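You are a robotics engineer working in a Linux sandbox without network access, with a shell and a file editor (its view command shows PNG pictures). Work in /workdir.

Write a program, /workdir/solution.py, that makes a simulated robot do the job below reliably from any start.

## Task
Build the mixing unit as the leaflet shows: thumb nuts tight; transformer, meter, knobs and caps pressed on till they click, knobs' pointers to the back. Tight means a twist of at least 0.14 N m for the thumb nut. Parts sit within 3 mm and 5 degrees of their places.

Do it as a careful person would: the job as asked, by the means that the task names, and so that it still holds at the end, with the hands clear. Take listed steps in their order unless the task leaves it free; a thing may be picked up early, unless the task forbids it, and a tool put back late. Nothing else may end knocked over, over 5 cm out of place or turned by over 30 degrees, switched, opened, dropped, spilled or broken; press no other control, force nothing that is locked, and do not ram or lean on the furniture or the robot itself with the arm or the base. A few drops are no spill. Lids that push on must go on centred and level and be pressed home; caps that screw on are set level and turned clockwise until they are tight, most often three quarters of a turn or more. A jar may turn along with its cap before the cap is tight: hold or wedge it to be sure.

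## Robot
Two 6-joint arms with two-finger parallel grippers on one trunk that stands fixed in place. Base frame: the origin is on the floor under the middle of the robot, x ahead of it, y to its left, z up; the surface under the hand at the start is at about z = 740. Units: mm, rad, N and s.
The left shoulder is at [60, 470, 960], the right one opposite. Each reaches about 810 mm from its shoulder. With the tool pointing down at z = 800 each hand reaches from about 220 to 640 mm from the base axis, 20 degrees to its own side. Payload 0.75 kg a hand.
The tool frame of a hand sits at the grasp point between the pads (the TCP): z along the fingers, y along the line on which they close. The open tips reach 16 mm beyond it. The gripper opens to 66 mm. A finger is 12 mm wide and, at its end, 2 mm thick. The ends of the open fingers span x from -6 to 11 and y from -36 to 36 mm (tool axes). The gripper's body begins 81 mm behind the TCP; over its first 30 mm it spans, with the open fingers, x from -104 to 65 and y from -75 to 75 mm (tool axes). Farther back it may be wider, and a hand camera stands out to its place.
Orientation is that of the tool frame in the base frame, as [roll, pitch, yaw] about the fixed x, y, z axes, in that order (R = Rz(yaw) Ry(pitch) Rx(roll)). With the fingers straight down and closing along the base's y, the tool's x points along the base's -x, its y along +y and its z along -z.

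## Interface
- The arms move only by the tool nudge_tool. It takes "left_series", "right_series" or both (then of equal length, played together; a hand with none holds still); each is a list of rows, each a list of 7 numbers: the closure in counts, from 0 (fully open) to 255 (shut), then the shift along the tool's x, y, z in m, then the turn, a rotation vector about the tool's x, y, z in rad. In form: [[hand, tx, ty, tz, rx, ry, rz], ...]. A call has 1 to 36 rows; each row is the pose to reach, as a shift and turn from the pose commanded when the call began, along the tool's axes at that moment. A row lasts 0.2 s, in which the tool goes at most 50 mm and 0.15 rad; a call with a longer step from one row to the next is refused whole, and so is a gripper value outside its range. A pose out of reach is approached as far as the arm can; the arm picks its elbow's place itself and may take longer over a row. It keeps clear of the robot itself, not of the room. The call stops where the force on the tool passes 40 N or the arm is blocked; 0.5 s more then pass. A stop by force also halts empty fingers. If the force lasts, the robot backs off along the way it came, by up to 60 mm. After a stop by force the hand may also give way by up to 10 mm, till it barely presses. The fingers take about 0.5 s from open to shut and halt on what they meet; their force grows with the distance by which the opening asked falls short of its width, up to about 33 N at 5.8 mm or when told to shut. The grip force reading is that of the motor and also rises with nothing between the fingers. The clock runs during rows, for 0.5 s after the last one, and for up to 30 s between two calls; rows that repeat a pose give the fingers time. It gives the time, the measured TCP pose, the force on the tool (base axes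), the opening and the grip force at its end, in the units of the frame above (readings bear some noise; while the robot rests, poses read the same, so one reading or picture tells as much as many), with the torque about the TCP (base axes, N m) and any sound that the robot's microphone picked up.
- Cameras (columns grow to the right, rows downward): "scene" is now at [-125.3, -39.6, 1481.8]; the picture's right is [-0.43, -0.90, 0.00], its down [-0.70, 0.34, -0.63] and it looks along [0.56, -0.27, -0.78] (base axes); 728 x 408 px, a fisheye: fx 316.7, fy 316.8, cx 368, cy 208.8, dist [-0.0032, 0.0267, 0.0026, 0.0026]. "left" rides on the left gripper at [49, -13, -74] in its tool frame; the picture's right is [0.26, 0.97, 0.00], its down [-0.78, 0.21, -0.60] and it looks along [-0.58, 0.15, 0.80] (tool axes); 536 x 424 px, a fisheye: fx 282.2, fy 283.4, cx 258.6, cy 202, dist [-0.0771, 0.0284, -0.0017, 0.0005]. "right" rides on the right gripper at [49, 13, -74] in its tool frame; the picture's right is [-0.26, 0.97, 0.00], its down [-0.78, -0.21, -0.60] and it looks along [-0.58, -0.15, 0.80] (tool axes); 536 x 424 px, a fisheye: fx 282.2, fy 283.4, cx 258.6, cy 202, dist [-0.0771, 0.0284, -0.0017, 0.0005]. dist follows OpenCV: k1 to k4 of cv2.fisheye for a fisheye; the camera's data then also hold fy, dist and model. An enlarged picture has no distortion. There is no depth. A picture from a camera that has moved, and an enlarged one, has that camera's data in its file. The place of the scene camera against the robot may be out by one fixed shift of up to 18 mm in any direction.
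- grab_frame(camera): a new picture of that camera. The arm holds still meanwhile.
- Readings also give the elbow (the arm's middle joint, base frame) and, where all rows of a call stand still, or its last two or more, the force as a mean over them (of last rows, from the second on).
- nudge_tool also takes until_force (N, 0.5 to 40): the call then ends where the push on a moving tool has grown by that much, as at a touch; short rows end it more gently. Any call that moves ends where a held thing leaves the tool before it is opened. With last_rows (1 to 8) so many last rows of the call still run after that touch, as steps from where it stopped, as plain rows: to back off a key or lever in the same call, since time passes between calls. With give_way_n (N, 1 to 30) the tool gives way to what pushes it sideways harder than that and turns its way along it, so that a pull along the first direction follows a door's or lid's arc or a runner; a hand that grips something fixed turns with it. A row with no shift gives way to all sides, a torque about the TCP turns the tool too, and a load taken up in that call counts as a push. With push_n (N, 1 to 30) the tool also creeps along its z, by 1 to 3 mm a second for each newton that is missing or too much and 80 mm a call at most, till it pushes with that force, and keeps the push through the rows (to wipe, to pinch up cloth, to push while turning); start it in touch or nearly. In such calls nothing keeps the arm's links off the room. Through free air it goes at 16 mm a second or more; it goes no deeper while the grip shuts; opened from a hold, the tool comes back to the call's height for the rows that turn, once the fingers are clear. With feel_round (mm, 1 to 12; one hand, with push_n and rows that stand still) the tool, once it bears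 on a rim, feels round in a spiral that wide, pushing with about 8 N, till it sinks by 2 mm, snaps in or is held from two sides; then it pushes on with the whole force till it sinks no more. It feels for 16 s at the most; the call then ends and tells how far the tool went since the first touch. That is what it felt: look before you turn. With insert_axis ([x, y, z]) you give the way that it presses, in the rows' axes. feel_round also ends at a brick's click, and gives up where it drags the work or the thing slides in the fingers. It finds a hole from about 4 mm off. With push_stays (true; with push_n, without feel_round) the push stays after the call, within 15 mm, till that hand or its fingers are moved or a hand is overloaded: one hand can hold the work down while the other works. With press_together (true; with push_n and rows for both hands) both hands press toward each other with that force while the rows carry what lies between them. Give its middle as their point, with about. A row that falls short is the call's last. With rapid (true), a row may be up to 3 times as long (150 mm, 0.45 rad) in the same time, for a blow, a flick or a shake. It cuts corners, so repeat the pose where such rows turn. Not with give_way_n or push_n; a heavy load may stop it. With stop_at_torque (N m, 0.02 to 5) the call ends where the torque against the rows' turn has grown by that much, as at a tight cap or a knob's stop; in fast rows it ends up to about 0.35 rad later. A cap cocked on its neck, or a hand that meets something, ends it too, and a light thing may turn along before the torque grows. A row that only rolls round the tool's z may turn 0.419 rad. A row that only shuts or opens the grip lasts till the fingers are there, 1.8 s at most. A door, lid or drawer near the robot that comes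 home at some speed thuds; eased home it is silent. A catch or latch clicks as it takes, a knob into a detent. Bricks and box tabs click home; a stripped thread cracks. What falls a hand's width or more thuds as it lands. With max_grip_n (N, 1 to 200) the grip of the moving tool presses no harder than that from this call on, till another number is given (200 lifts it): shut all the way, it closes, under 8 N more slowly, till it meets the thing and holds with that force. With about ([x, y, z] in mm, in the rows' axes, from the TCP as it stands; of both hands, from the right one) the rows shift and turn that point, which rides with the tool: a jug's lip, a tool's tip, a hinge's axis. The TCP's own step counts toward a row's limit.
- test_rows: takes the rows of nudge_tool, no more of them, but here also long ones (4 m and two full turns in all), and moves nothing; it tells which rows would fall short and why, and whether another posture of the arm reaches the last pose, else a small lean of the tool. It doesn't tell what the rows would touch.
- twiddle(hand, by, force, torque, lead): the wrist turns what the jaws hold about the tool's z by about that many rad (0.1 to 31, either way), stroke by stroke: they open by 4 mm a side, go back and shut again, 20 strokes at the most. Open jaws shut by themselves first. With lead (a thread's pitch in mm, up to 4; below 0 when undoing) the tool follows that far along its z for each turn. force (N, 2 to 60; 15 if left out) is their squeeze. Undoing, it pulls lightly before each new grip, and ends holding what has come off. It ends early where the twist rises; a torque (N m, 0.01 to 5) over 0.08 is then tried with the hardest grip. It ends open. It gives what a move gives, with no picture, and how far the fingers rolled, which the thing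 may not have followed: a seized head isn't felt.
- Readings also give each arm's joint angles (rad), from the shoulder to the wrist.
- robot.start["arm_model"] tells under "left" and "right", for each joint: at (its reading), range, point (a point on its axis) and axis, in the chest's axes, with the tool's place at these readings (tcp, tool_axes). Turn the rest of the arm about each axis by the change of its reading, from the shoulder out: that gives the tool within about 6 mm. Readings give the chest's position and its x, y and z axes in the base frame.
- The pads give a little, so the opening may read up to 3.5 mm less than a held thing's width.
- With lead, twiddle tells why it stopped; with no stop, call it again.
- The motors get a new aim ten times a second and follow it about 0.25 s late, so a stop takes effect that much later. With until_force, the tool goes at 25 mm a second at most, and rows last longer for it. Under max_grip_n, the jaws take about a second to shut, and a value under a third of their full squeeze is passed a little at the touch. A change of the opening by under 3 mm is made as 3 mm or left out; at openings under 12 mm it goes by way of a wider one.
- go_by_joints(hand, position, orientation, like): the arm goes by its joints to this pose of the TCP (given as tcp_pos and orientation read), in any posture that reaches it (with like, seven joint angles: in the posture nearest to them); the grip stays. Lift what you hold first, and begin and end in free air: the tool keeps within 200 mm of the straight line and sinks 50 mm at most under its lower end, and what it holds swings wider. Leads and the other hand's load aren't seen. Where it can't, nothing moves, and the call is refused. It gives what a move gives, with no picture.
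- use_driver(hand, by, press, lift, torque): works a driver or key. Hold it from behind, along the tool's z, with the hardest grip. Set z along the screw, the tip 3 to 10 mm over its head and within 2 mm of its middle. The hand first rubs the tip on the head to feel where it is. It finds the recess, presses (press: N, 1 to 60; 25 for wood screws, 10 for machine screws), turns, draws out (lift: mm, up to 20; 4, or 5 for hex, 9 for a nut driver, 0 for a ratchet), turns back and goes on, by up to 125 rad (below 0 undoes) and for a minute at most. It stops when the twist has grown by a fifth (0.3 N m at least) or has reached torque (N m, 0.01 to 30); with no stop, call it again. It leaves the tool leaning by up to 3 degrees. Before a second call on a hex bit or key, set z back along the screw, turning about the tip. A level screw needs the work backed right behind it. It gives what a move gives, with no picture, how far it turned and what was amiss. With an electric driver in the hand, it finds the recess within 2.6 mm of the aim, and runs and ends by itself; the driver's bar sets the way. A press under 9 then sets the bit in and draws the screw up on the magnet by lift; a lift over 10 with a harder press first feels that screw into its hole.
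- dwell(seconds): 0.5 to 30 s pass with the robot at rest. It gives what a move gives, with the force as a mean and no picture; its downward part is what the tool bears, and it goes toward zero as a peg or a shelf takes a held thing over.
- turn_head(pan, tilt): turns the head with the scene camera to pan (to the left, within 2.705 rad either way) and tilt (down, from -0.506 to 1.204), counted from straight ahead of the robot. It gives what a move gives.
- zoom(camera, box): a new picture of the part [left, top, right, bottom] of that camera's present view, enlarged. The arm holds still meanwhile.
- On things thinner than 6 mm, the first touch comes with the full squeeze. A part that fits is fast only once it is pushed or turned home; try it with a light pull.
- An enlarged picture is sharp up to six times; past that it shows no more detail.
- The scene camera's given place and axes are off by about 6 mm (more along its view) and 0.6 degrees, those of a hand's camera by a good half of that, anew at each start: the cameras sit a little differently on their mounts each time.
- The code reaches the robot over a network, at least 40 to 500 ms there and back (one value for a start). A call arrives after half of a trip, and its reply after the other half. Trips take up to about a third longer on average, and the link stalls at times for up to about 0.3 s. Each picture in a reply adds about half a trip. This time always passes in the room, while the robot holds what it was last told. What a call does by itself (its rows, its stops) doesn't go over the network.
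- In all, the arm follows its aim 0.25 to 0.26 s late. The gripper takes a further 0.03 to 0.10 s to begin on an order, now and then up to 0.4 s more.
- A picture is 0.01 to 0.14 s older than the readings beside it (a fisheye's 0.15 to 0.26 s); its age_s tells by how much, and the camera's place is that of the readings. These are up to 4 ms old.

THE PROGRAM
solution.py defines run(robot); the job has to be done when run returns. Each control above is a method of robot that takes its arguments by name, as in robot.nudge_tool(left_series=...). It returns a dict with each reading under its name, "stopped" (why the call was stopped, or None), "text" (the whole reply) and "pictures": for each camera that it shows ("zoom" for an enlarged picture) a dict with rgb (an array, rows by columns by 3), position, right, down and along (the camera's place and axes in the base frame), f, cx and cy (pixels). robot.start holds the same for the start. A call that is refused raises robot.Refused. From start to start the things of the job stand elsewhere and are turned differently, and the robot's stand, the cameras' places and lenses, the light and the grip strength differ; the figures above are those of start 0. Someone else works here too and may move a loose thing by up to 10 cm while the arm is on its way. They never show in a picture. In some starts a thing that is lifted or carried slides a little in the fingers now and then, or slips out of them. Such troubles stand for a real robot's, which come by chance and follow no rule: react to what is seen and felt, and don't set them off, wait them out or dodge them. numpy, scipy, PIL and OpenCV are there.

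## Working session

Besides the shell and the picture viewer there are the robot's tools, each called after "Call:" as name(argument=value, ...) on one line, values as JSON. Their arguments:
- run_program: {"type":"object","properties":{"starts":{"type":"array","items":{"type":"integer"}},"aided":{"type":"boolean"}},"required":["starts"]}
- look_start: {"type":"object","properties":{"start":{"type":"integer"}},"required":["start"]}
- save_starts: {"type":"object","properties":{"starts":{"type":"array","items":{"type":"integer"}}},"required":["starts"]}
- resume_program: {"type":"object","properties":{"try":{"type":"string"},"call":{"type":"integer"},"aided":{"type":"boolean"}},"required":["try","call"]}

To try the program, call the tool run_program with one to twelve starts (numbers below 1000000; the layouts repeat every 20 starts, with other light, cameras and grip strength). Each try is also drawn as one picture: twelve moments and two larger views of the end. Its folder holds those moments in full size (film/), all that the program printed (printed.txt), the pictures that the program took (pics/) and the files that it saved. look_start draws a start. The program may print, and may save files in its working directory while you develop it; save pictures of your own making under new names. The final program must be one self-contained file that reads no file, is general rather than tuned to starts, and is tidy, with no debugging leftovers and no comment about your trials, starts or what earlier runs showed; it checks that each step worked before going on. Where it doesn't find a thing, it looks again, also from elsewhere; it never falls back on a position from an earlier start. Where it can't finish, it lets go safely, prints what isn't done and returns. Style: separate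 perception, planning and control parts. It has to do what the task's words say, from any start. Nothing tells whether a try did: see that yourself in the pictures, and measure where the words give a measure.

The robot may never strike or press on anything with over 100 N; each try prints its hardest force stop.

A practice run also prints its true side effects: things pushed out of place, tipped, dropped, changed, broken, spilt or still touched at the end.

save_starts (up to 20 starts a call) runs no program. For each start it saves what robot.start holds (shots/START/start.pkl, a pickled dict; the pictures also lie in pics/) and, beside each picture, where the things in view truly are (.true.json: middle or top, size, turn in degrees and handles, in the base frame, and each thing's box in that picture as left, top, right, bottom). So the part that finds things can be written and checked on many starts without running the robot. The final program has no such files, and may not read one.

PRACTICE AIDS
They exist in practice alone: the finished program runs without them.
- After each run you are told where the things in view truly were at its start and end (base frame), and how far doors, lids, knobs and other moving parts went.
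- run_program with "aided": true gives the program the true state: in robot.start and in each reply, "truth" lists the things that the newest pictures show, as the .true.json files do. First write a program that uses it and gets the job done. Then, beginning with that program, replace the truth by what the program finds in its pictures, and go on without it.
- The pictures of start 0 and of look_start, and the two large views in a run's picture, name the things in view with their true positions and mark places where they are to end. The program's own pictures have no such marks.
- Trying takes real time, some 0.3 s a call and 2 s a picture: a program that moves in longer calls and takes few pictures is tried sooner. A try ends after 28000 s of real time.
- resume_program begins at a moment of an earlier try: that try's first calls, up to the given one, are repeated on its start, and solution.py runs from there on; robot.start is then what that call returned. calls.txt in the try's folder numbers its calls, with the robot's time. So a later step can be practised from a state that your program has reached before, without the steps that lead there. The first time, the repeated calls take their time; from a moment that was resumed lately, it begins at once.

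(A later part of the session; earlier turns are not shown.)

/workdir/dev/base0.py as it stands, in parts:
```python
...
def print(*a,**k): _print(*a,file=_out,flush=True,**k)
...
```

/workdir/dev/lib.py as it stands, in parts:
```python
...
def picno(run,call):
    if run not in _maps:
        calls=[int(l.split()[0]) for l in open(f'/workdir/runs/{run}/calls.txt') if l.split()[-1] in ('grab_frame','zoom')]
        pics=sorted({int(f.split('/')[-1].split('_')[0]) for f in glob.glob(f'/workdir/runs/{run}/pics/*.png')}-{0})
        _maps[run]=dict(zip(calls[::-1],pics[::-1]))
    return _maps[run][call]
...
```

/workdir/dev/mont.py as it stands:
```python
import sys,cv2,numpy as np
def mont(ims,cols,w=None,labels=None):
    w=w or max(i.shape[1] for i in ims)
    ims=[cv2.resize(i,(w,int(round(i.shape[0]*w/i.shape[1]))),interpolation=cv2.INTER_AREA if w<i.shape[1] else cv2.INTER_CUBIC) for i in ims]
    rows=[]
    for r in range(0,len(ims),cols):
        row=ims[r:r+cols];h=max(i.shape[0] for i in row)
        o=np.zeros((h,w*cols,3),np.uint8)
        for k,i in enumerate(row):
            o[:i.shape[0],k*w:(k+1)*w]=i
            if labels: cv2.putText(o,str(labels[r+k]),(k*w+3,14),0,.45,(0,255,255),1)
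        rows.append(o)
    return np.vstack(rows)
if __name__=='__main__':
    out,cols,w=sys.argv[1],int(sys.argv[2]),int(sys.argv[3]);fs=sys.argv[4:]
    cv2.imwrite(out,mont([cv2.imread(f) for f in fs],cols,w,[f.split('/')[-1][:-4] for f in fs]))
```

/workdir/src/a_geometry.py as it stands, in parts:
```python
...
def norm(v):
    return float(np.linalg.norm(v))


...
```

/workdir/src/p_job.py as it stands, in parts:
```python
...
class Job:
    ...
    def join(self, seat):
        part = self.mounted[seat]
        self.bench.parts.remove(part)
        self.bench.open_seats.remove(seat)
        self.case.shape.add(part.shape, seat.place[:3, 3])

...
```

Call:
run_program(starts=[162,165,171,166], aided=true)

```text
start 162: the program ran to its end; ended at 773 s after 352 calls; force stops 0; side effects: none; picture: runs/036_start162/film.png
truly, at the start (base frame, mm): circuit board middle [584.0, 57.0, 771.0], turned -90.0 degrees; mixing unit panel middle [579.0, -548.0, 766.0], turned -90.0 degrees; copper transformer middle [362.0, 188.0, 760.0], turned 95.0 degrees; level meter middle [452.0, 191.0, 760.0], turned 114.0 degrees; gain knob middle [441.0, -554.0, 756.0], turned 96.0 degrees; fader cap middle [322.0, -633.0, 747.0], turned -160.0 degrees; thumb nut middle [373.0, 36.0, 754.0], turned 95.0 degrees; gain knob middle [344.0, -518.0, 756.0], turned -84.0 degrees; fader cap middle [410.0, -662.0, 755.0], turned 123.0 degrees; thumb nut middle [348.0, 114.0, 754.0], turned 90.0 degrees; gain knob middle [460.0, -674.0, 756.0], turned 43.0 degrees; fader cap middle [406.0, -489.0, 755.0], turned -76.0 degrees; thumb nut middle [426.0, 79.0, 754.0], turned -131.0 degrees; gain knob middle [399.0, -602.0, 756.0], turned -163.0 degrees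; fader cap middle [450.0, -440.0, 755.0], turned -94.0 degrees; thumb nut middle [360.0, -16.0, 754.0], turned -178.0 degrees
truly, at the end (base frame, mm): circuit board middle [431.0, -234.0, 783.0], turned -94.0 degrees; mixing unit panel middle [556.0, -252.0, 803.0], turned -156.0 degrees; copper transformer middle [491.0, -211.0, 774.0], turned 73.0 degrees; level meter middle [454.0, -309.0, 779.0], turned -93.0 degrees; fader cap middle [322.0, -633.0, 747.0], turned -160.0 degrees; thumb nut middle [373.0, 36.0, 754.0], turned 95.0 degrees; gain knob middle [344.0, -518.0, 756.0], turned -84.0 degrees; fader cap middle [410.0, -662.0, 755.0], turned 123.0 degrees; thumb nut middle [348.0, 114.0, 754.0], turned 90.0 degrees; gain knob middle [460.0, -674.0, 756.0], turned 43.0 degrees; thumb nut middle [426.0, 79.0, 754.0], turned -131.0 degrees; gain knob middle [399.0, -602.0, 756.0], turned -163.0 degrees; thumb nut middle [360.0, -16.0, 754.0], turned -178.0 degrees; master knob middle [429.0, -16.0, 756.0], turned -143.0 degrees
truly, parts that move: teal mailer left front ear turns from 90 (shut) to 0 (open) degrees: -0 at the start, -0 to -0 on the way, -0 at the end; teal mailer front wall turns from 90 (shut) to 0 (open) degrees: 0 at the start, 0 to 0 on the way, 0 at the end
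Trouble: the panel is not in the hand as it should be.
Trouble: the hand was stopped on its way.
Trouble: the panel is not where it was.
Trouble: the panel is not where it was.
Trouble: the panel is not where it was.
Trouble: the panel is not where it was.
Not done: the panel and the 14 steps after it.

start 165: the program ran to its end; ended at 2344 s after 1265 calls; force stops 0; side effects: none; picture: runs/036_start165/film.png
truly, at the start (base frame, mm): circuit board middle [584.0, 107.0, 771.0], turned -90.0 degrees; mixing unit panel middle [579.0, -498.0, 766.0], turned -90.0 degrees; copper transformer middle [385.0, 194.0, 760.0], turned 180.0 degrees; level meter middle [435.0, 218.0, 760.0], turned -9.0 degrees; gain knob middle [446.0, -540.0, 756.0], turned 177.0 degrees; fader cap middle [457.0, -504.0, 755.0], turned -122.0 degrees; thumb nut middle [391.0, 238.0, 754.0], turned 170.0 degrees; gain knob middle [453.0, -400.0, 756.0], turned 80.0 degrees; fader cap middle [401.0, -652.0, 747.0], turned 51.0 degrees; thumb nut middle [380.0, 29.0, 754.0], turned -28.0 degrees; gain knob middle [352.0, -625.0, 756.0], turned -73.0 degrees; fader cap middle [398.0, -438.0, 755.0], turned -86.0 degrees; thumb nut middle [351.0, 233.0, 754.0], turned -6.0 degrees; gain knob middle [343.0, -565.0, 756.0], turned -171.0 degrees; fader cap middle [377.0, -490.0, 755.0], turned -14.0 degrees; thumb nut middle [350.0, 75.0, 754.0], turned -57.0 degrees
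truly, at the end (base frame, mm): circuit board middle [388.0, -206.0, 782.0], turned -96.0 degrees; mixing unit panel middle [388.0, -206.0, 807.0], turned -96.0 degrees; level meter middle [409.0, -282.0, 778.0], turned -96.0 degrees; gain knob middle [446.0, -540.0, 756.0], turned 177.0 degrees; thumb nut middle [323.0, -81.0, 797.0], turned 89.0 degrees; fader cap middle [401.0, -652.0, 747.0], turned 51.0 degrees; thumb nut middle [476.0, -96.0, 802.0], turned -44.0 degrees; gain knob middle [352.0, -625.0, 756.0], turned -73.0 degrees; fader cap middle [398.0, -438.0, 755.0], turned -86.0 degrees; thumb nut middle [453.0, -329.0, 801.0], turned -106.0 degrees; gain knob middle [343.0, -565.0, 756.0], turned -171.0 degrees; fader cap middle [377.0, -490.0, 755.0], turned -14.0 degrees; thumb nut middle [300.0, -314.0, 797.0], turned -91.0 degrees; master knob middle [485.0, -30.0, 756.0], turned 166.0 degrees
truly, parts that move: teal mailer left front ear turns from 90 (shut) to 0 (open) degrees: -0 at the start, -0 to -0 on the way, -0 at the end; teal mailer front wall turns from 90 (shut) to 0 (open) degrees: 0 at the start, 0 to 0 on the way, 0 at the end; teal mailer right front ear turns from 90 (shut) to 0 (open) degrees: -0 at the start, -0 to -0 on the way, -0 at the end
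Trouble: the fingers have slipped off the thumb nut.
Trouble: the fingers have slipped off the thumb nut.
Trouble: the fingers have slipped off the thumb nut.
Trouble: the fingers have slipped off the thumb nut.
Trouble: the hand can't reach down there.
Trouble: the hand can't reach down there.
Trouble: the hand can't reach down there.
Trouble: the hand can't reach down there.
Trouble: the hand can't reach down there.
Not done: the thumb nut at [-77. 117.] and the 10 steps after it.

start 171: the program ran to its end; ended at 2663 s after 1487 calls; force stops 0; side effects: none; picture: runs/036_start171/film.png
truly, at the start (base frame, mm): circuit board middle [484.0, 107.0, 771.0], turned -90.0 degrees; mixing unit panel middle [479.0, -498.0, 766.0], turned -90.0 degrees; copper transformer middle [371.0, 195.0, 760.0], turned 11.0 degrees; level meter middle [372.0, 119.0, 760.0], turned -35.0 degrees; gain knob middle [265.0, -655.0, 750.0], turned -174.0 degrees; fader cap middle [306.0, -643.0, 754.0], turned 40.0 degrees; thumb nut middle [414.0, 251.0, 749.0], turned 55.0 degrees; gain knob middle [346.0, -572.0, 756.0], turned 150.0 degrees; fader cap middle [312.0, -506.0, 755.0], turned -111.0 degrees; thumb nut middle [323.0, 103.0, 754.0], turned -12.0 degrees; gain knob middle [269.0, -558.0, 756.0], turned 170.0 degrees; fader cap middle [264.0, -596.0, 755.0], turned -107.0 degrees; thumb nut middle [293.0, 176.0, 754.0], turned -54.0 degrees; gain knob middle [264.0, -511.0, 756.0], turned -114.0 degrees; fader cap middle [349.0, -469.0, 755.0], turned -107.0 degrees; thumb nut middle [300.0, 259.0, 750.0], turned 8.0 degrees
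truly, at the end (base frame, mm): circuit board middle [419.0, -211.0, 783.0], turned -87.0 degrees; mixing unit panel middle [420.0, -211.0, 809.0], turned -87.0 degrees; level meter middle [451.0, -283.0, 779.0], turned -87.0 degrees; fader cap middle [369.0, -133.0, 803.0], turned 94.0 degrees; thumb nut middle [336.0, -98.0, 801.0], turned 153.0 degrees; fader cap middle [387.0, -169.0, 803.0], turned -87.0 degrees; thumb nut middle [490.0, -89.0, 801.0], turned -43.0 degrees; fader cap middle [367.0, -206.0, 803.0], turned -86.0 degrees; fader cap middle [385.0, -241.0, 803.0], turned -86.0 degrees; thumb nut middle [503.0, -323.0, 801.0], turned 76.0 degrees; master knob middle [383.0, -287.0, 804.0], turned -86.0 degrees
Trouble: the fingers have slipped off the thumb nut.

start 166: the program ran to its end; ended at 1542 s after 874 calls; force stops 0; side effects: none; picture: runs/036_start166/film.png
truly, at the start (base frame, mm): circuit board middle [534.0, -43.0, 771.0], turned -90.0 degrees; mixing unit panel middle [529.0, -648.0, 766.0], turned -90.0 degrees; copper transformer middle [296.0, -14.0, 760.0], turned 95.0 degrees; level meter middle [445.0, 99.0, 758.0], turned -153.0 degrees; gain knob middle [270.0, -790.0, 750.0], turned 113.0 degrees; fader cap middle [379.0, -658.0, 755.0], turned -107.0 degrees; thumb nut middle [424.0, -54.0, 754.0], turned 115.0 degrees; gain knob middle [389.0, -533.0, 756.0], turned -98.0 degrees; fader cap middle [404.0, -776.0, 755.0], turned 10.0 degrees; thumb nut middle [510.0, 103.0, 750.0], turned 178.0 degrees; gain knob middle [303.0, -677.0, 756.0], turned 69.0 degrees; fader cap middle [384.0, -727.0, 755.0], turned -124.0 degrees; thumb nut middle [372.0, -57.0, 754.0], turned -65.0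 degrees; gain knob middle [340.0, -604.0, 756.0], turned -128.0 degrees; fader cap middle [294.0, -544.0, 755.0], turned 129.0 degrees; thumb nut middle [381.0, 52.0, 754.0], turned 46.0 degrees
truly, at the end (base frame, mm): circuit board middle [468.0, -349.0, 783.0], turned -93.0 degrees; mixing unit panel middle [469.0, -349.0, 809.0], turned -93.0 degrees; gain knob middle [270.0, -790.0, 750.0], turned 113.0 degrees; fader cap middle [379.0, -658.0, 755.0], turned -107.0 degrees; fader cap middle [404.0, -776.0, 755.0], turned 10.0 degrees; thumb nut middle [510.0, 103.0, 750.0], turned 178.0 degrees; gain knob middle [303.0, -677.0, 756.0], turned 69.0 degrees; fader cap middle [384.0, -727.0, 755.0], turned -124.0 degrees; gain knob middle [340.0, -604.0, 756.0], turned -128.0 degrees; fader cap middle [294.0, -544.0, 755.0], turned 129.0 degrees; master knob middle [386.0, -176.0, 756.0], turned 62.0 degrees
truly, parts that move: teal mailer front wall turns from 90 (shut) to 0 (open) degrees: 0 at the start, 0 to 0 on the way, 0 at the end; teal mailer left front ear turns from 90 (shut) to 0 (open) degrees: -0 at the start, -0 to -0 on the way, -0 at the end
Trouble: the fingers have slipped off the thumb nut.
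Trouble: the thumb nut has seized before it is down.
Trouble: the thumb nut is out of reach.
Trouble: the thumb nut is out of reach.
Trouble: the thumb nut is out of reach.
Trouble: the thumb nut is out of reach.
Trouble: the thumb nut is out of reach.
Trouble: the thumb nut is out of reach.
Not done: the thumb nut at [-77. 117.] and the 10 steps after it.
```

```bash
cd /workdir; dev/t 036
```

```text
== 036_start162 [352 922s] END 5 dips 3 relays 3
  step 5 [302 543s] TROUBLE the panel is not in the hand as it should be
  step 5 [305 559s]    >> nudge_tool stopped in row 7 (right hand): the held thing left the tool; the commanded pose is now the measured one
  step 5 [305 559s] TROUBLE the hand was stopped on its way
  step 5 [315 635s] TROUBLE the panel is not where it was
  step 5 [325 708s] TROUBLE the panel is not where it was
  step 5 [335 784s] TROUBLE the panel is not where it was
  step 5 [345 861s] TROUBLE the panel is not where it was
Not done: the panel and the 14 steps after it.
== 036_start165 [1265 2675s] END 9 dips 8 relays 4
  step 6 [493 926s]    >> nudge_tool stopped in row 5 (right hand): the held thing left the tool; the commanded pose is now the measured one
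  step 6 [493 926s] TROUBLE the fingers have slipped off the thumb nut
  step 6 [529 1006s]    >> nudge_tool stopped in row 32 (right hand): the held thing left the tool; the commanded pose is now the measured one
  step 6 [529 1006s] TROUBLE the fingers have slipped off the thumb nut
  step 8 [949 1909s]    >> nudge_tool stopped in row 20 (right hand): the held thing left the tool; the commanded pose is now the measured one
  step 8 [949 1909s] TROUBLE the fingers have slipped off the thumb nut
  step 9 [1198 2391s]    >> nudge_tool stopped in row 32 (right hand): the held thing left the tool; the commanded pose is now the measured one
  step 9 [1198 2391s] TROUBLE the fingers have slipped off the thumb nut
  step 9 [1211 2447s] TROUBLE the hand can't reach down there
  step 9 [1223 2497s] TROUBLE the hand can't reach down there
  step 9 [1234 2541s] TROUBLE the hand can't reach down there
  step 9 [1246 2593s] TROUBLE the hand can't reach down there
  step 9 [1258 2641s] TROUBLE the hand can't reach down there
Not done: the thumb nut at [-77. 117.] and the 10 steps after it.
== 036_start166 [874 1693s] END 9 dips 10 relays 3
  step 6 [496 907s]    >> nudge_tool stopped in row 24 (right hand): the held thing left the tool; the commanded pose is now the measured one
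  step 6 [496 907s] TROUBLE the fingers have slipped off the thumb nut
  step 8 [797 1543s] TROUBLE the thumb nut has seized before it is down
  step 9 [842 1610s] TROUBLE the thumb nut is out of reach
  step 9 [849 1625s] TROUBLE the thumb nut is out of reach
  step 9 [854 1640s] TROUBLE the thumb nut is out of reach
  step 9 [859 1654s] TROUBLE the thumb nut is out of reach
  step 9 [864 1668s] TROUBLE the thumb nut is out of reach
  step 9 [869 1683s] TROUBLE the thumb nut is out of reach
Not done: the thumb nut at [-77. 117.] and the 10 steps after it.
== 036_start171 [1487 2565s] END 19 dips 34 relays 7
  step 8 [802 1562s]    >> nudge_tool stopped in row 22 (right hand): the held thing left the tool; the commanded pose is now the measured one
  step 8 [802 1562s] TROUBLE the fingers have slipped off the thumb nut
```

```bash
cd /workdir; awk '/STEP 5/{p=1} p' runs/036_start162/out.txt | head -34 | cut -c1-150; echo; grep -E "stroke|tighten|mounted|>>|STEP" runs/036_start165/out.txt | awk '/STEP 6/{p=1} /STEP 8/{p=0} p' | sed 's/; the commanded pose is now the measured one//; s/nudge_tool stopped//; s/(right hand)//' | cut -c1-190
```

```text
[288 510s] STEP 5 the panel
[288 510s] case needs 0
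[288 510s] grip 0.21457475884343807 11.482473916745825
[291 514s]     sight panel [0.98] 610 [-0.29 -0.14  0.13  0.58  1.78  1.04]
[293 516s]       settle [ 0.23  0.28  0.09 -0.    0.01  0.07] [ 0.    0.    0.    2.25  0.   -3.85]
[293 516s]     at grip [-0.32 -0.23 -0.26  0.03 -0.5  -2.94]
[297 524s]     hold 0.91 [ 0.18 -0.54  0.31 21.34 40.27 -6.52] 8.2
[299 527s]     hold 0.93 [ 0.03 -0.06 -0.04  6.91  4.45  4.49] 8.6
[302 543s]     hold 0.27 [  0.65  -0.86   8.34 -50.85  82.51 -98.94] 7.3
[302 543s] TROUBLE the panel is not in the hand as it should be
[304 553s]     hold 0.27 [  0.85  -1.9    5.2  -23.06  88.23 -78.24] 7.3
[305 559s]    >> nudge_tool stopped in row 7 (right hand): the held thing left the tool; the commanded pose is now the measured one
[305 559s] TROUBLE the hand was stopped on its way
[312 595s]    refound case 0.65 [-12.62  13.1   -0.     0.02   0.01 -35.7 ]
[312 605s]    refound panel 0.31 [-157.32  318.56    0.02    0.     -0.01  -99.14]
[312 621s] parts [('yellow fader cap', [414.0, -666.0, 756.0], 0), ('blue gain knob', [403.0, -607.0, 756.0], 0), ('red gain knob', [445.0, -559.0, 75
[312 621s] case needs 0
[312 621s] grip 0.21680532429389351 11.482473916745825
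[315 635s]     sight panel [0.17, 0.17] 628 [ 1.86 -9.14  1.09  1.1  -1.18 -0.67]
[315 635s] TROUBLE the panel is not where it was
[322 668s]    refound case 0.65 [ 0.01  0.01  0.    0.01  0.   -0.12]
[322 677s]    refound panel 0.39 [-139.89  313.45    0.     -0.      0.01  -68.01]
[322 693s] parts [('yellow fader cap', [414.0, -666.0, 756.0], 0), ('blue gain knob', [403.0, -607.0, 756.0], 0), ('red gain knob', [445.0, -559.0, 75
[322 693s] case needs 0
[322 693s] grip 0.21680936206564477 11.482473916745825
[325 708s]     sight panel [0.18, 0.13] 610 [-0.09 -8.89  2.11  2.   -5.79  0.7 ]
[325 708s] TROUBLE the panel is not where it was
[332 744s]    refound case 0.65 [ 0.    0.01  0.    0.02 -0.    0.21]
[332 752s]    refound panel 0.34 [-149.33  287.39   -0.01    0.      0.03  -66.94]
[332 768s] parts [('yellow fader cap', [414.0, -666.0, 756.0], 0), ('blue gain knob', [403.0, -607.0, 756.0], 0), ('red gain knob', [445.0, -559.0, 75
[332 768s] case needs 0
[332 768s] grip 0.2168026938119234 11.482473916745825
[335 784s]     sight panel [0.17, 0.14] 640 [ 1.44 -8.86  0.75  0.55 -1.45 -0.49]
[335 784s] TROUBLE the panel is not where it was

[315 516s] STEP 6 the thumb nut at [ 77. 117.]
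[353 559s]    mounted thumb nut [0.93, 0.94, 0.94] [-0.97  1.09  4.92  8.92  5.41  0.02] [([478.0, -81.0, 806.0], [799.0, 812.0], -19.0, 0)]
[365 593s]    stroke 0.88 [-0.32 -1.01 -0.41] 5.5 False [0.1, -0.22, 0.02] 19.4 2.8
[374 611s]    >>  in row 13 : the torque grew by the amount asked
[374 611s]    stroke 0.88 [-0.1  -1.4  -1.16] 5.5 True [0.21, -0.14, -0.07] 19.4 -1.3
[396 654s]    tighten [0.0, 0.03, 0.04, 0.06, 0.03, -0.01, 0.02, 0.07, 0.05, 0.07, 0.02, 0.0, 0.0]
[398 677s]    stroke 0.91 [ 0.01 -1.39 -1.19] 4.9 False [-0.13, 0.12, 0.02] 19.6 2.8
[407 690s]    >>  in row 4 : the torque grew by the amount asked
[407 690s]    stroke 0.9 [ 0.38 -1.63 -1.86] 5.5 True [0.14, 0.03, -0.04] 19.6 -2.4
[426 728s]    tighten [0.0, 0.01, 0.03, 0.06, 0.02, 0.05, 0.05, 0.01, 0.0, 0.02, 0.05, 0.04, 0.05]
[428 754s]    stroke 0.89 [ 0.33 -1.89 -1.98] 5.0 False [-0.11, 0.05, 0.04] 19.6 2.8
[438 769s]    >>  in row 13 : the torque grew by the amount asked
[438 769s]    stroke 0.87 [ 0.09 -2.05 -2.45] 5.4 True [0.19, -0.16, -0.03] 19.6 -1.3
[460 809s]    tighten [0.0, 0.08, 0.01, 0.09, 0.02, 0.02, 0.03, 0.02, 0.0, 0.03, -0.01, 0.03, 0.05]
[462 827s]    stroke 0.91 [ 0.3  -2.13 -2.73] 4.9 False [-0.01, 0.0, 0.06] 19.6 2.8
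[473 873s]    stroke 0.9 [ 0.89 -2.57 -3.46] 5.5 False [0.01, -0.29, 0.05] 19.6 2.8
[483 911s]    stroke 0.88 [ 0.89 -2.51 -4.18] 5.5 False [-0.13, 0.22, 0.01] 19.6 2.8
[493 926s]    >>  in row 5 : the held thing left the tool
[493 926s]    stroke 0.89 [ 0.82 -2.32 -4.94] 5.5 True [0.12, -0.06, 0.02] 0.0 -2.2
[505 942s]    mounted thumb nut [0.87, 0.87, 0.37] [-1.36  0.81  1.45  1.07 22.41 -0.05] [([479.0, -82.0, 801.0], [795.0, 808.0], 71.0, 0)]
[528 989s]    tighten [0.0, 0.06, -0.02, 0.03, 0.02, 0.01, 0.01, 0.07, 0.05, 0.05, 0.03, 0.02, 0.01]
[529 1006s]    >>  in row 32 : the held thing left the tool
[529 1006s]    stroke 0.88 [ 0.06 -0.6  -0.88] 4.9 True [0.13, -0.08, -0.01] 0.0 1.8
[541 1021s]    mounted thumb nut [0.85, 0.85, 0.34] [-1.26  0.73  1.   -2.93 24.44 -0.03] [([481.0, -82.0, 801.0], [794.0, 807.0], -40.0, 0)]
[554 1036s]    tighten [0.0, 0.34, 0.28]
[559 1041s]    mounted thumb nut [0.9, 0.9, 0.9] [-0.25  0.17  1.85  3.64  0.81  0.01] [([481.0, -82.0, 801.0], [794.0, 807.0], -42.0, 0)]
[559 1041s] STEP 7 the thumb nut at [ -77. -117.]
[601 1096s]    mounted thumb nut [0.93, 0.94, 0.94] [ -0.13   0.81   4.69 -13.14 -10.47   0.  ] [([318.0, -310.0, 806.0], [799.0, 812.0], -74.0, 0)]
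[615 1127s]    stroke 0.88 [-0.45 -0.87 -0.21] 5.5 False [-0.06, 0.06, 0.02] 20.9 2.7
[625 1152s]    stroke 0.88 [-0.58 -1.51 -0.91] 5.5 False [0.02, -0.01, 0.08] 20.5 2.7
[636 1180s]    stroke 0.9 [-0.43 -2.31 -1.73] 5.5 False [0.07, -0.09, 0.04] 19.4 2.7
[646 1209s]    stroke 0.88 [-0.58 -2.51 -2.62] 5.6 False [0.07, -0.06, 0.1] 19.6 2.8
[655 1225s]    >>  in row 8 : the torque grew by the amount asked
[655 1225s]    stroke 0.89 [-0.92 -2.68 -2.89] 5.4 True [0.17, -0.26, -0.04] 19.6 -1.9
[677 1271s]    tighten [0.0, 0.07, 0.06, 0.05, 0.02, 0.03, 0.03, -0.01, 0.02, 0.0, -0.03, 0.01, 0.04]
[679 1294s]    stroke 0.89 [-0.95 -3.52 -3.27] 4.9 False [0.12, 0.19, 0.02] 19.6 2.7
[689 1334s]    stroke 0.86 [-1.23 -4.61 -3.69] 5.5 False [0.08, -0.07, 0.03] 19.6 2.8
[698 1347s]    >>  in row 6 : the torque grew by the amount asked
[698 1347s]    stroke 0.86 [-1.51 -4.72 -4.7 ] 5.5 True [0.19, -0.16, 0.01] 19.6 -2.4
[719 1394s]    tighten [0.0, -0.01, 0.02, -0.01, 0.06, 0.07, -0.04, 0.01, -0.02, 0.08, -0.02, 0.05, 0.01]
[721 1412s]    >>  in row 3 : the torque grew by the amount asked
[721 1412s]    stroke 0.88 [-0.96 -5.38 -4.46] 4.9 True [0.01, -0.19, -0.07] 19.4 2.5
[733 1428s]    tighten [0.0, 0.3, 0.27]
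[738 1432s]    mounted thumb nut [0.91, 0.91, 0.92] [-0.15  0.    0.57 -2.44 -1.09 -0.07] [([315.0, -315.0, 797.0], [790.0, 804.0], -87.0, 1)]
```

View /workdir/runs/036_start171/film.png

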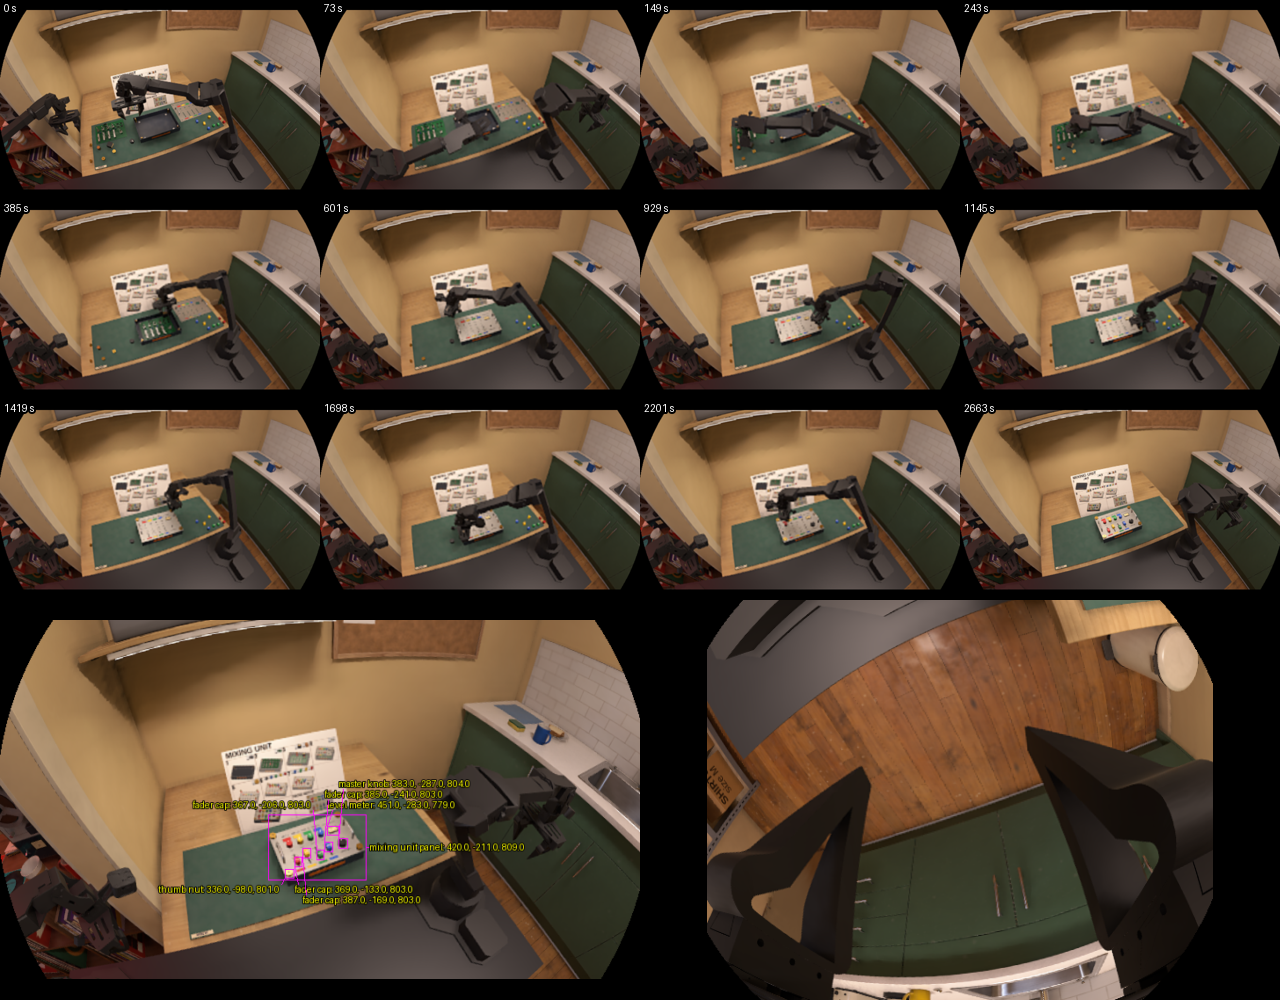

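```bash
cd /workdir; awk '/^\[46[3-9]|^\[4[78][0-9]|^\[49[0-3]/' runs/036_start165/out.txt | grep -v parts | cut -c1-150; sed -n 484,495p runs/036_start165/calls.txt; cat > dev/r6.py <<'E'
exec(open('/workdir/dev/lib.py').read())
fs=[]
for run,calls in (('036_start165',(476,486,487,488)),):
    for c in calls:
        try: fs+=glob.glob(f'/workdir/runs/{run}/pics/{picno(run,c):03d}_*.png')
        except KeyError: pass
print(' '.join(fs))
E
cd dev; F=$(python3 r6.py); cd ..; python3 dev/mont.py /tmp/r64.png 3 536 $F runs/036_start162/ov/0{297,299,302,304}_hold.jpg
```

```text
[467 832s]       settle [-0.05  0.55 -0.67 -0.05  0.1  -0.  ] [0.   3.37 0.   2.08 0.   0.  ]
[468 833s]       settle [ 0.6  -1.05  0.51 -0.02  0.01 -0.04] [ 0.   -2.49  0.   -5.52  0.    3.01]
[469 833s]       settle [-1.39 -0.44 -0.79 -0.01  0.13  0.09] [ 0.    3.86  0.    3.    6.08 -3.8 ]
[473 873s]    stroke 0.9 [ 0.89 -2.57 -3.46] 5.5 False [0.01, -0.29, 0.05] 19.6 2.8
[478 880s]       settle [-0.72  2.27  0.79  0.01  0.01  0.  ] [ 0.   -4.06  0.   10.15 -4.6  -2.25]
[479 880s]       settle [-1.28 -2.12 -0.52 -0.25  0.1   0.01] [ 0.    2.58  0.   -3.2  11.    0.  ]
[480 881s]       settle [-0.34 -0.36 -0.52 -0.11  0.02  0.  ] [0.   2.63 0.   0.   0.   0.  ]
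[483 911s]    stroke 0.88 [ 0.89 -2.51 -4.18] 5.5 False [-0.13, 0.22, 0.01] 19.6 2.8
[488 918s]       settle [-0.12  1.86 -0.9  -0.04  0.08 -0.  ] [ 0.    4.46  0.    6.81 -5.4   0.  ]
[489 918s]       settle [-1.74 -1.3   0.35 -0.12  0.11 -0.01] [ 0.   -1.79  0.    0.    9.95  0.  ]
[490 919s]       settle [-0.95 -0.71 -1.28 -0.08  0.1  -0.04] [0.   6.38 0.   0.   5.41 0.  ]
[493 926s]    >> nudge_tool stopped in row 5 (right hand): the held thing left the tool; the commanded pose is now the measured one
[493 926s]    stroke 0.89 [ 0.82 -2.32 -4.94] 5.5 True [0.12, -0.06, 0.02] 0.0 -2.2
[493 926s] TROUBLE the fingers have slipped off the thumb nut
484 850.7 s nudge_tool
485 854.9 s nudge_tool
486 855.0 s grab_frame
487 855.3 s grab_frame
488 855.5 s zoom
489 857.2 s nudge_tool
490 858.7 s nudge_tool
491 860.2 s nudge_tool
492 861.6 s nudge_tool
493 863.9 s nudge_tool
494 864.8 s go_by_joints
495 867.0 s nudge_tool
```

View /tmp/r64.png

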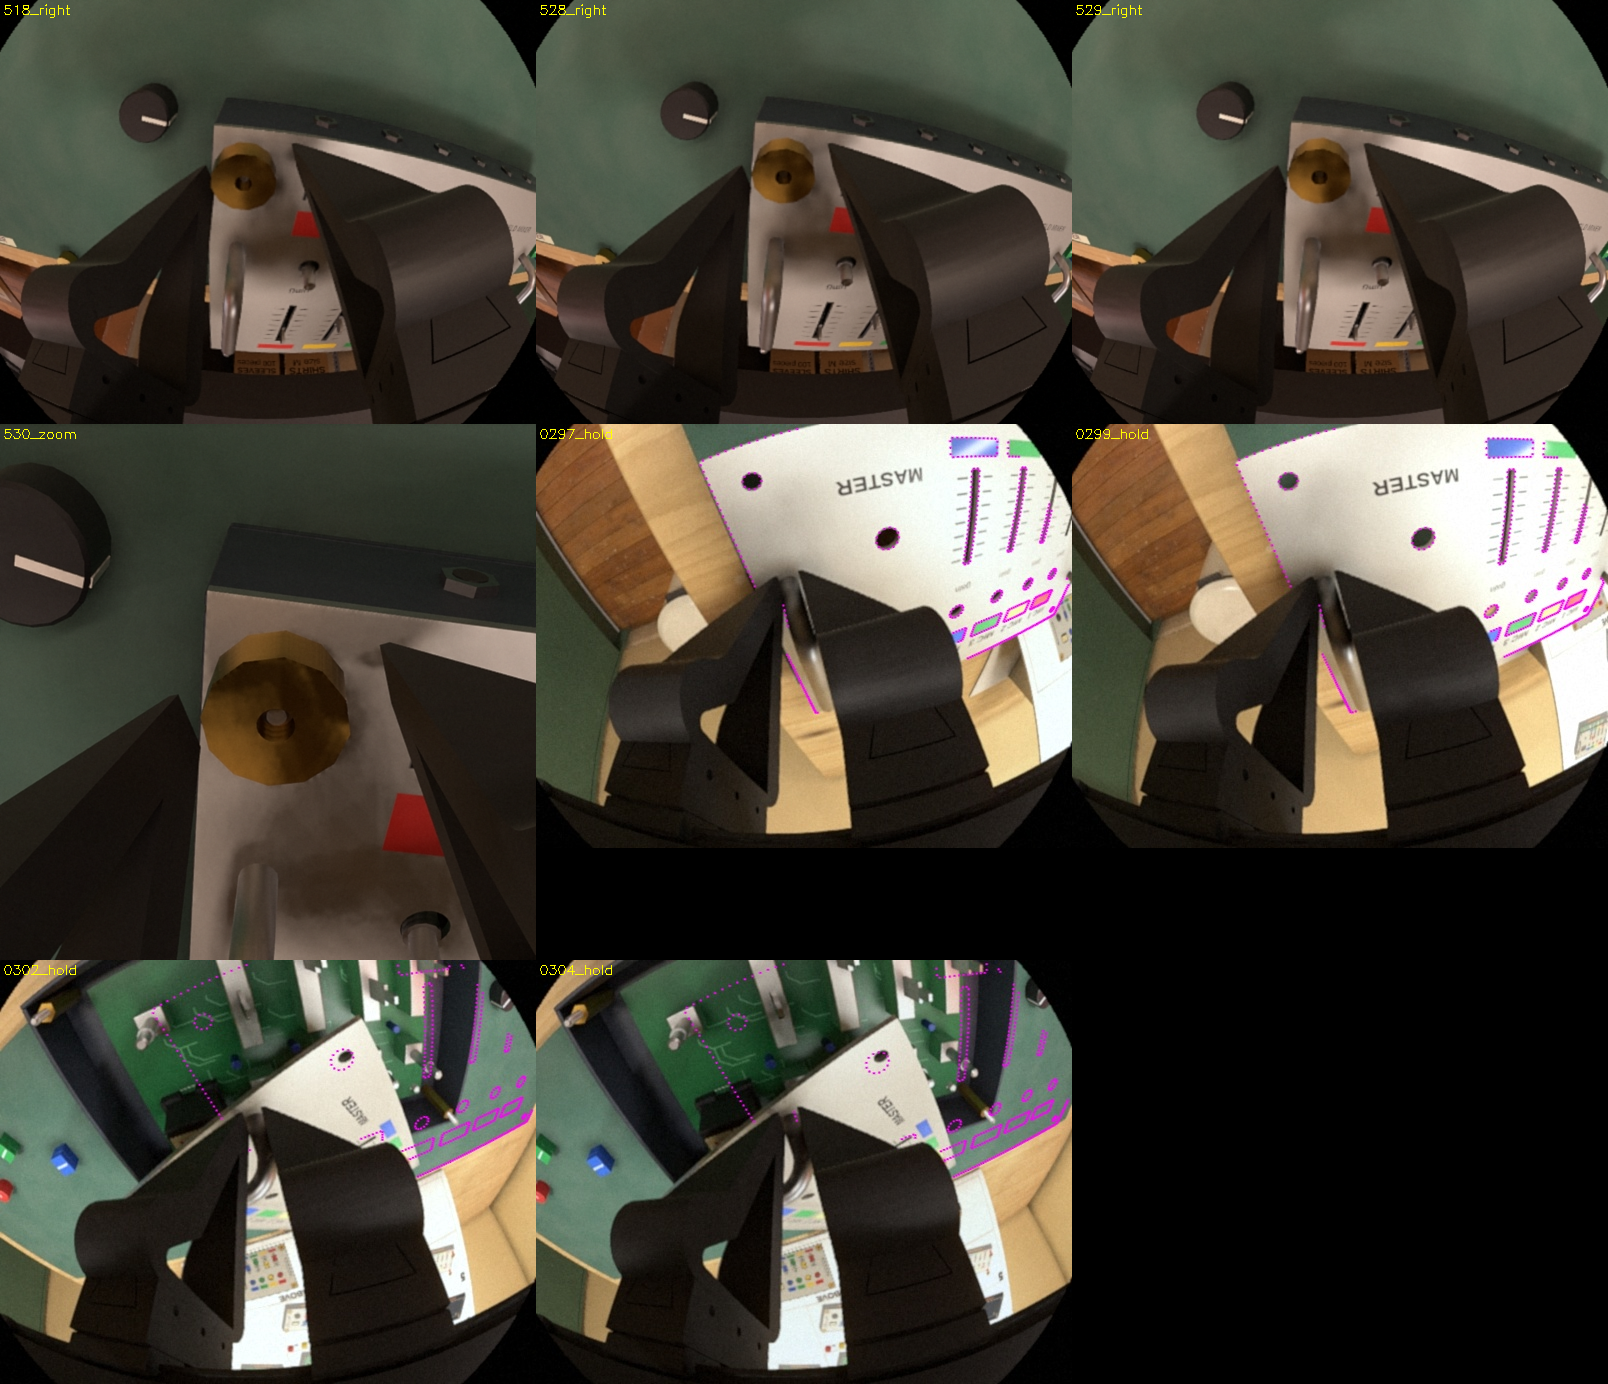

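```bash
cd /workdir; cat > dev/slips.py <<'E'
import re,glob,numpy as np,sys
for f in sorted(glob.glob(f'/workdir/runs/{sys.argv[1]}_*/out.txt')):
    step=0;k=None;n=0;ev=[]
    for l in open(f):
        if 'STEP' in l: step=int(l.split()[3])
        if 'at grip' in l: k=0;n+=1
        if ' dip ' in l or ' put ' in l or 'sunk' in l or 'TROUBLE' in l: k=None
        if 'left the tool' in l and step not in (6,7,8,9): ev.append(f'{step}:OUT')
        if ' hold ' in l and k is not None:
            v=np.array(re.findall(r'\[([^\[\]]*)\]',l)[1].split(),float);k+=1
            if k>1 and (np.linalg.norm(v[:3])>0.7 or np.linalg.norm(v[3:])>45): ev.append(f'{step}:{v.round(0).tolist()}')
    print(f.split('/')[-2],n,*ev)
E
python3 dev/slips.py '03[3456]'; sed -n 300,304p runs/036_start162/calls.txt;  awk '/^\[29[0-9]|^\[30[0-2]/' runs/036_start162/out.txt | tail -3 | cut -c1-100
```

```text
033_start135 0
034_start140 19 11:[0.0, -0.0, -0.0, -3.0, -2.0, -431.0]
034_start141 15
034_start142 8
034_start143 15 2:[-2.0, 0.0, 0.0, -1.0, -7.0, -11.0] 2:[-1.0, 0.0, 0.0, -12.0, -33.0, 1.0] 2:[-1.0, 0.0, 0.0, -16.0, -37.0, -5.0] 5:[0.0, 0.0, 1.0, 4.0, -3.0, 5.0]
034_start145 8 5:[0.0, 0.0, 0.0, 1.0, 61.0, 14.0]
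034_start151 15
035_start162 7 4:[0.0, -0.0, -1.0, 8.0, -14.0, 0.0] 5:OUT
035_start165 8 2:[-1.0, 0.0, 0.0, -29.0, -56.0, 1.0]
035_start166 7 4:OUT 4:[1.0, 0.0, -2.0, -10.0, 57.0, 0.0] 5:[-0.0, 0.0, 0.0, -17.0, -40.0, 17.0] 5:OUT
035_start171 7
036_start162 7 5:[1.0, -1.0, 8.0, -51.0, 83.0, -99.0] 5:OUT
036_start165 13
036_start166 10 4:[1.0, 0.0, -1.0, -10.0, 29.0, 1.0] 5:[0.0, 1.0, 1.0, 3.0, -5.0, 6.0] 6:[1.0, 1.0, 1.0, -10.0, -10.0, -0.0] 7:[0.0, 0.0, 1.0, -1.0, -0.0, 0.0]
036_start171 24
300 570.6 s nudge_tool
301 571.5 s nudge_tool
302 571.7 s grab_frame
303 576.0 s nudge_tool
304 576.3 s grab_frame
[299 527s]     hold 0.93 [ 0.03 -0.06 -0.04  6.91  4.45  4.49] 8.6
[302 543s]     hold 0.27 [  0.65  -0.86   8.34 -50.85  82.51 -98.94] 7.3
[302 543s] TROUBLE the panel is not in the hand as it should be
```

```bash
cd /workdir; grep -E "mounted|tighten|TROUBLE" runs/036_start166/out.txt | awk '/thumb/{p=1} p' | cut -c1-190 | sed -n 1,22p; awk '/STEP 9/{p=1} p' runs/036_start166/out.txt | grep -E "view|relay|parts" | head -5 | cut -c1-700; awk '/^\[119[89]/{p=1} p' runs/036_start165/out.txt | grep -v parts | head -9 | cut -c1-190; grep -E "pointer|mounted .*(knob|cap)| press " runs/036_start171/out.txt | cut -c1-175
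```

```text
[371 575s]    mounted thumb nut [0.92, 0.93, 0.93] [-0.6   1.16  4.43  3.49 10.41  0.07] [([546.0, -231.0, 806.0], [799.0, 812.0], -78.0, 0)]
[405 633s]    tighten [0.0, -0.05, 0.01, 0.05, 0.02, 0.01, 0.03, 0.07, 0.06, 0.05, 0.04, 0.02, 0.06]
[445 742s]    tighten [0.0, 0.07, 0.02, 0.04, 0.0, 0.01, -0.02, 0.02, 0.03, 0.04, 0.05, 0.06, 0.03]
[496 907s] TROUBLE the fingers have slipped off the thumb nut
[508 927s]    mounted thumb nut [0.92, 0.92, 0.32] [-0.86  1.01  0.25  4.56  1.38  0.03] [([551.0, -231.0, 801.0], [794.0, 807.0], -107.0, 0)]
[522 944s]    tighten [0.0, 0.35, 0.3]
[527 949s]    mounted thumb nut [0.91, 0.92, 0.92] [-0.35  0.19  2.74  2.46 -5.55 -0.  ] [([551.0, -231.0, 801.0], [794.0, 807.0], -108.0, 0)]
[561 982s]    mounted thumb nut [0.95, 0.95, 0.95] [-0.18  1.08  4.01  2.31 -4.06  0.  ] [([390.0, -460.0, 806.0], [799.0, 812.0], 73.0, 0)]
[645 1211s]    tighten [0.0, -0.03, -0.04, 0.0, 0.11, 0.15, 0.17, 0.19, 0.24, 0.27]
[650 1216s]    mounted thumb nut [0.87, 0.87, 0.89] [-0.67  0.13  3.   -6.39 17.18  0.06] [([389.0, -461.0, 801.0], [794.0, 807.0], 68.0, 0)]
[713 1286s]    mounted thumb nut [0.95, 0.95, 0.96] [-0.2   1.05  3.74  1.48 -1.05 -0.  ] [([542.0, -466.0, 806.0], [799.0, 812.0], -33.0, 0)]
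[792 1538s]    tighten [0.0, 0.09, 0.17, 0.26, 0.32]
[797 1543s]    mounted thumb nut [0.91, 0.9, 0.91] [-0.18 -0.52  4.9  11.33  1.69  0.02] [([540.0, -469.0, 801.0], [794.0, 807.0], -49.0, 0)]
[797 1543s] TROUBLE the thumb nut has seized before it is down
[809 1563s]    mounted thumb nut [0.92, 0.92, 0.32] [-0.22  1.33 -0.92 10.37  6.14  0.08] [([540.0, -469.0, 801.0], [794.0, 807.0], -49.0, 0)]
[824 1584s]    tighten [0.0, 0.06, 0.2, 0.23, 0.36]
[829 1589s]    mounted thumb nut [0.9, 0.91, 0.91] [-0.61  0.08  3.15 12.98 -0.9   0.02] [([539.0, -469.0, 801.0], [794.0, 807.0], -50.0, 0)]
[842 1610s] TROUBLE the thumb nut is out of reach
[849 1625s] TROUBLE the thumb nut is out of reach
[854 1640s] TROUBLE the thumb nut is out of reach
[859 1654s] TROUBLE the thumb nut is out of reach
[864 1668s] TROUBLE the thumb nut is out of reach
[833 1597s]     view left ('thumb nut', 0.92, 59, array([509.9, 104.2, 749.8]), 90, 2, 99)
[837 1602s]     view left ('thumb nut', 0.8, 45, array([509.9, 104.7, 750. ]), 91, 4, 99)
[842 1609s]     view left ('thumb nut', 0.87, 84, array([509.9, 103.7, 750.1]), 90, 49, 104)
[849 1624s] parts [('red fader cap', [382.0, -657.0, 755.0], 0), ('blue fader cap', [296.0, -543.0, 756.0], 0), ('blue gain knob', [343.0, -603.0, 756.0], 0), ('green gain knob', [306.0, -676.0, 757.0], 0), ('yellow gain knob', [391.0, -532.0, 756.0], 0), ('master knob', [387.0, -176.0, 757.0], 1), ('master knob', [288.0, 29.0, 760.0], 119), ('thumb nut', [510.0, 104.0, 750.0], 90)] doubts 5
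[854 1638s] parts [('red fader cap', [382.0, -657.0, 755.0], 0), ('blue fader cap', [296.0, -543.0, 756.0], 0), ('blue gain knob', [343.0, -603.0, 756.0], 0), ('green gain knob', [306.0, -676.0, 757.0], 0), ('yellow gain knob', [391.0, -532.0, 756.0], 0), ('master knob', [387.0, -176.0, 757.0], 1), ('master knob', [288.0, 29.0, 760.0], 119), ('thumb nut', [510.0, 104.0, 750.0], 90)] doubts 5
[1198 2391s]    >> nudge_tool stopped in row 32 (right hand): the held thing left the tool; the commanded pose is now the measured one
[1198 2391s]    stroke 0.88 [-4.78 -3.74 -4.71] 5.5 True [0.08, 0.0, 0.01] 0.0 1.1
[1198 2391s] TROUBLE the fingers have slipped off the thumb nut
[1206 2428s]    refound case 0.64 [ -1.9    1.86  -0.03   0.04  -0.01 -20.07]
[1206 2431s] case needs 0
[1210 2446s]     sight case [0.82] 1088 [  1.68  -0.21  -1.08   4.94 -30.99   1.07]
[1211 2447s]    mounted thumb nut [0.91, 0.91, 0.32] [ -0.6    0.42  -0.4  -10.77  -1.95  -0.34] [([323.0, -81.0, 797.0], [790.0, 804.0], 89.0, 2)]
[1211 2447s] TROUBLE the hand can't reach down there
[1218 2479s]    refound case 0.64 [-1.69  0.22 -0.03  0.04 -0.01 -0.95]
[208 371s]    press 8 [ 0.59  0.24  0.43  0.06 -3.99  0.12] [1.9, 0.5, 3.4] 0
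[209 374s]    press 15 [ 0.18 -0.08 -0.89  2.01 -1.91  2.07] [-0.8, -0.5, 0.0] 1
[264 450s]    press 8 [-0.22  0.22  0.21  1.38 -1.4   2.21] [1.1, -0.1, -1.8] 1
[1023 1992s]    pointer 0.8
[1024 1996s]    press 8 [ 0.07  1.05  0.55  2.96 -0.89  1.97] [-0.3, -0.3, -1.5] 1
[1029 2001s]    mounted master knob [0.84, 0.84, 0.85] [-0.44 -0.28  0.52 -5.09  5.44 17.08] [([358.0, -287.0, 804.0], [796.0, 813.0], -88.0, 0)]
[1158 2157s]    pointer 0.2
[1159 2161s]    press 8 [ 0.89  1.78 -0.14  7.51 -5.44  4.  ] [1.6, 2.0, -0.3] 1
[1164 2165s]    mounted red gain knob [0.82, 0.82, 0.83] [-0.87 -0.22 -0.29  5.83  2.24 11.31] [([416.0, -132.0, 804.0], [796.0, 813.0], -88.0, 0)]
[1255 2261s]    pointer -0.1
[1256 2265s]    press 8 [ 0.56  0.68 -0.01  2.88 -4.53  1.49] [-0.2, -0.1, -2.9] 1
[1261 2270s]    mounted yellow gain knob [0.95, 0.95, 0.95] [-0.71  0.15 -0.1  -0.55  4.2  -4.77] [([417.0, -168.0, 804.0], [796.0, 813.0], -89.0, 0)]
[1310 2323s]    pointer -0.2
[1311 2327s]    press 8 [ 0.8   0.36  0.84 -0.16 -2.09 -0.83] [0.6, -0.1, -0.1] 0
[1312 2332s]    press 15 [ 0.78  0.88 -0.44  4.02 -4.95  1.66] [2.3, 0.6, -3.2] 1
[1317 2337s]    mounted green gain knob [0.89, 0.89, 0.89] [-0.65  0.33 -0.1  -5.57  1.68 -2.98] [([418.0, -204.0, 804.0], [796.0, 813.0], -89.0, 0)]
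[1351 2381s]    pointer -0.2
[1352 2385s]    press 8 [ 0.13 -0.03  0.68  0.2  -0.14  1.99] [0.3, -0.1, 0.7] 0
[1353 2389s]    press 15 [ 0.34  0.09 -0.2  -0.32 -2.26  4.35] [-1.7, -0.2, -4.1] 1
[1357 2394s]    mounted blue gain knob [0.93, 0.92, 0.92] [ 0.11  0.37 -0.28  4.86 10.25 -4.34] [([418.0, -240.0, 804.0], [796.0, 813.0], -89.0, 0)]
[1382 2428s]    press 8 [ 0.27  0.21 -0.32  2.26 -0.83  0.1 ] [1.9, 2.0, -1.2] 1
[1386 2432s]    mounted red fader cap [0.87, 0.87, 0.56] [-0.73  0.38 -0.06  8.67  4.96  8.21] [([348.0, -133.0, 803.0], [796.0, 811.0], 92.0, 0)]
[1411 2466s]    press 8 [ 0.26  0.52 -0.48  4.22 -2.71  0.04] [1.5, 1.1, -1.0] 1
[1415 2471s]    mounted yellow fader cap [0.9, 0.9, 0.5] [-0.66  0.17  0.37  0.3   7.83  3.13] [([365.0, -169.0, 803.0], [796.0, 811.0], -88.0, 0)]
[1442 2505s]    press 8 [-0.03  0.1  -0.01  3.94 -0.67  1.38] [-2.1, -0.2, 0.2] 1
[1446 2509s]    mounted green fader cap [0.83, 0.83, 0.84] [-0.19  0.48  0.03  6.63 16.14 15.06] [([344.0, -205.0, 803.0], [796.0, 811.0], -88.0, 0)]
[1471 2538s]    press 8 [ 0.55  0.34 -0.56  4.37 -4.68  0.14] [1.7, 2.3, -1.3] 1
[1475 2542s]    mounted blue fader cap [0.89, 0.9, 0.62] [-0.29  0.35  0.44  0.49 14.48  2.41] [([360.0, -241.0, 803.0], [796.0, 811.0], -88.0, 0)]
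```

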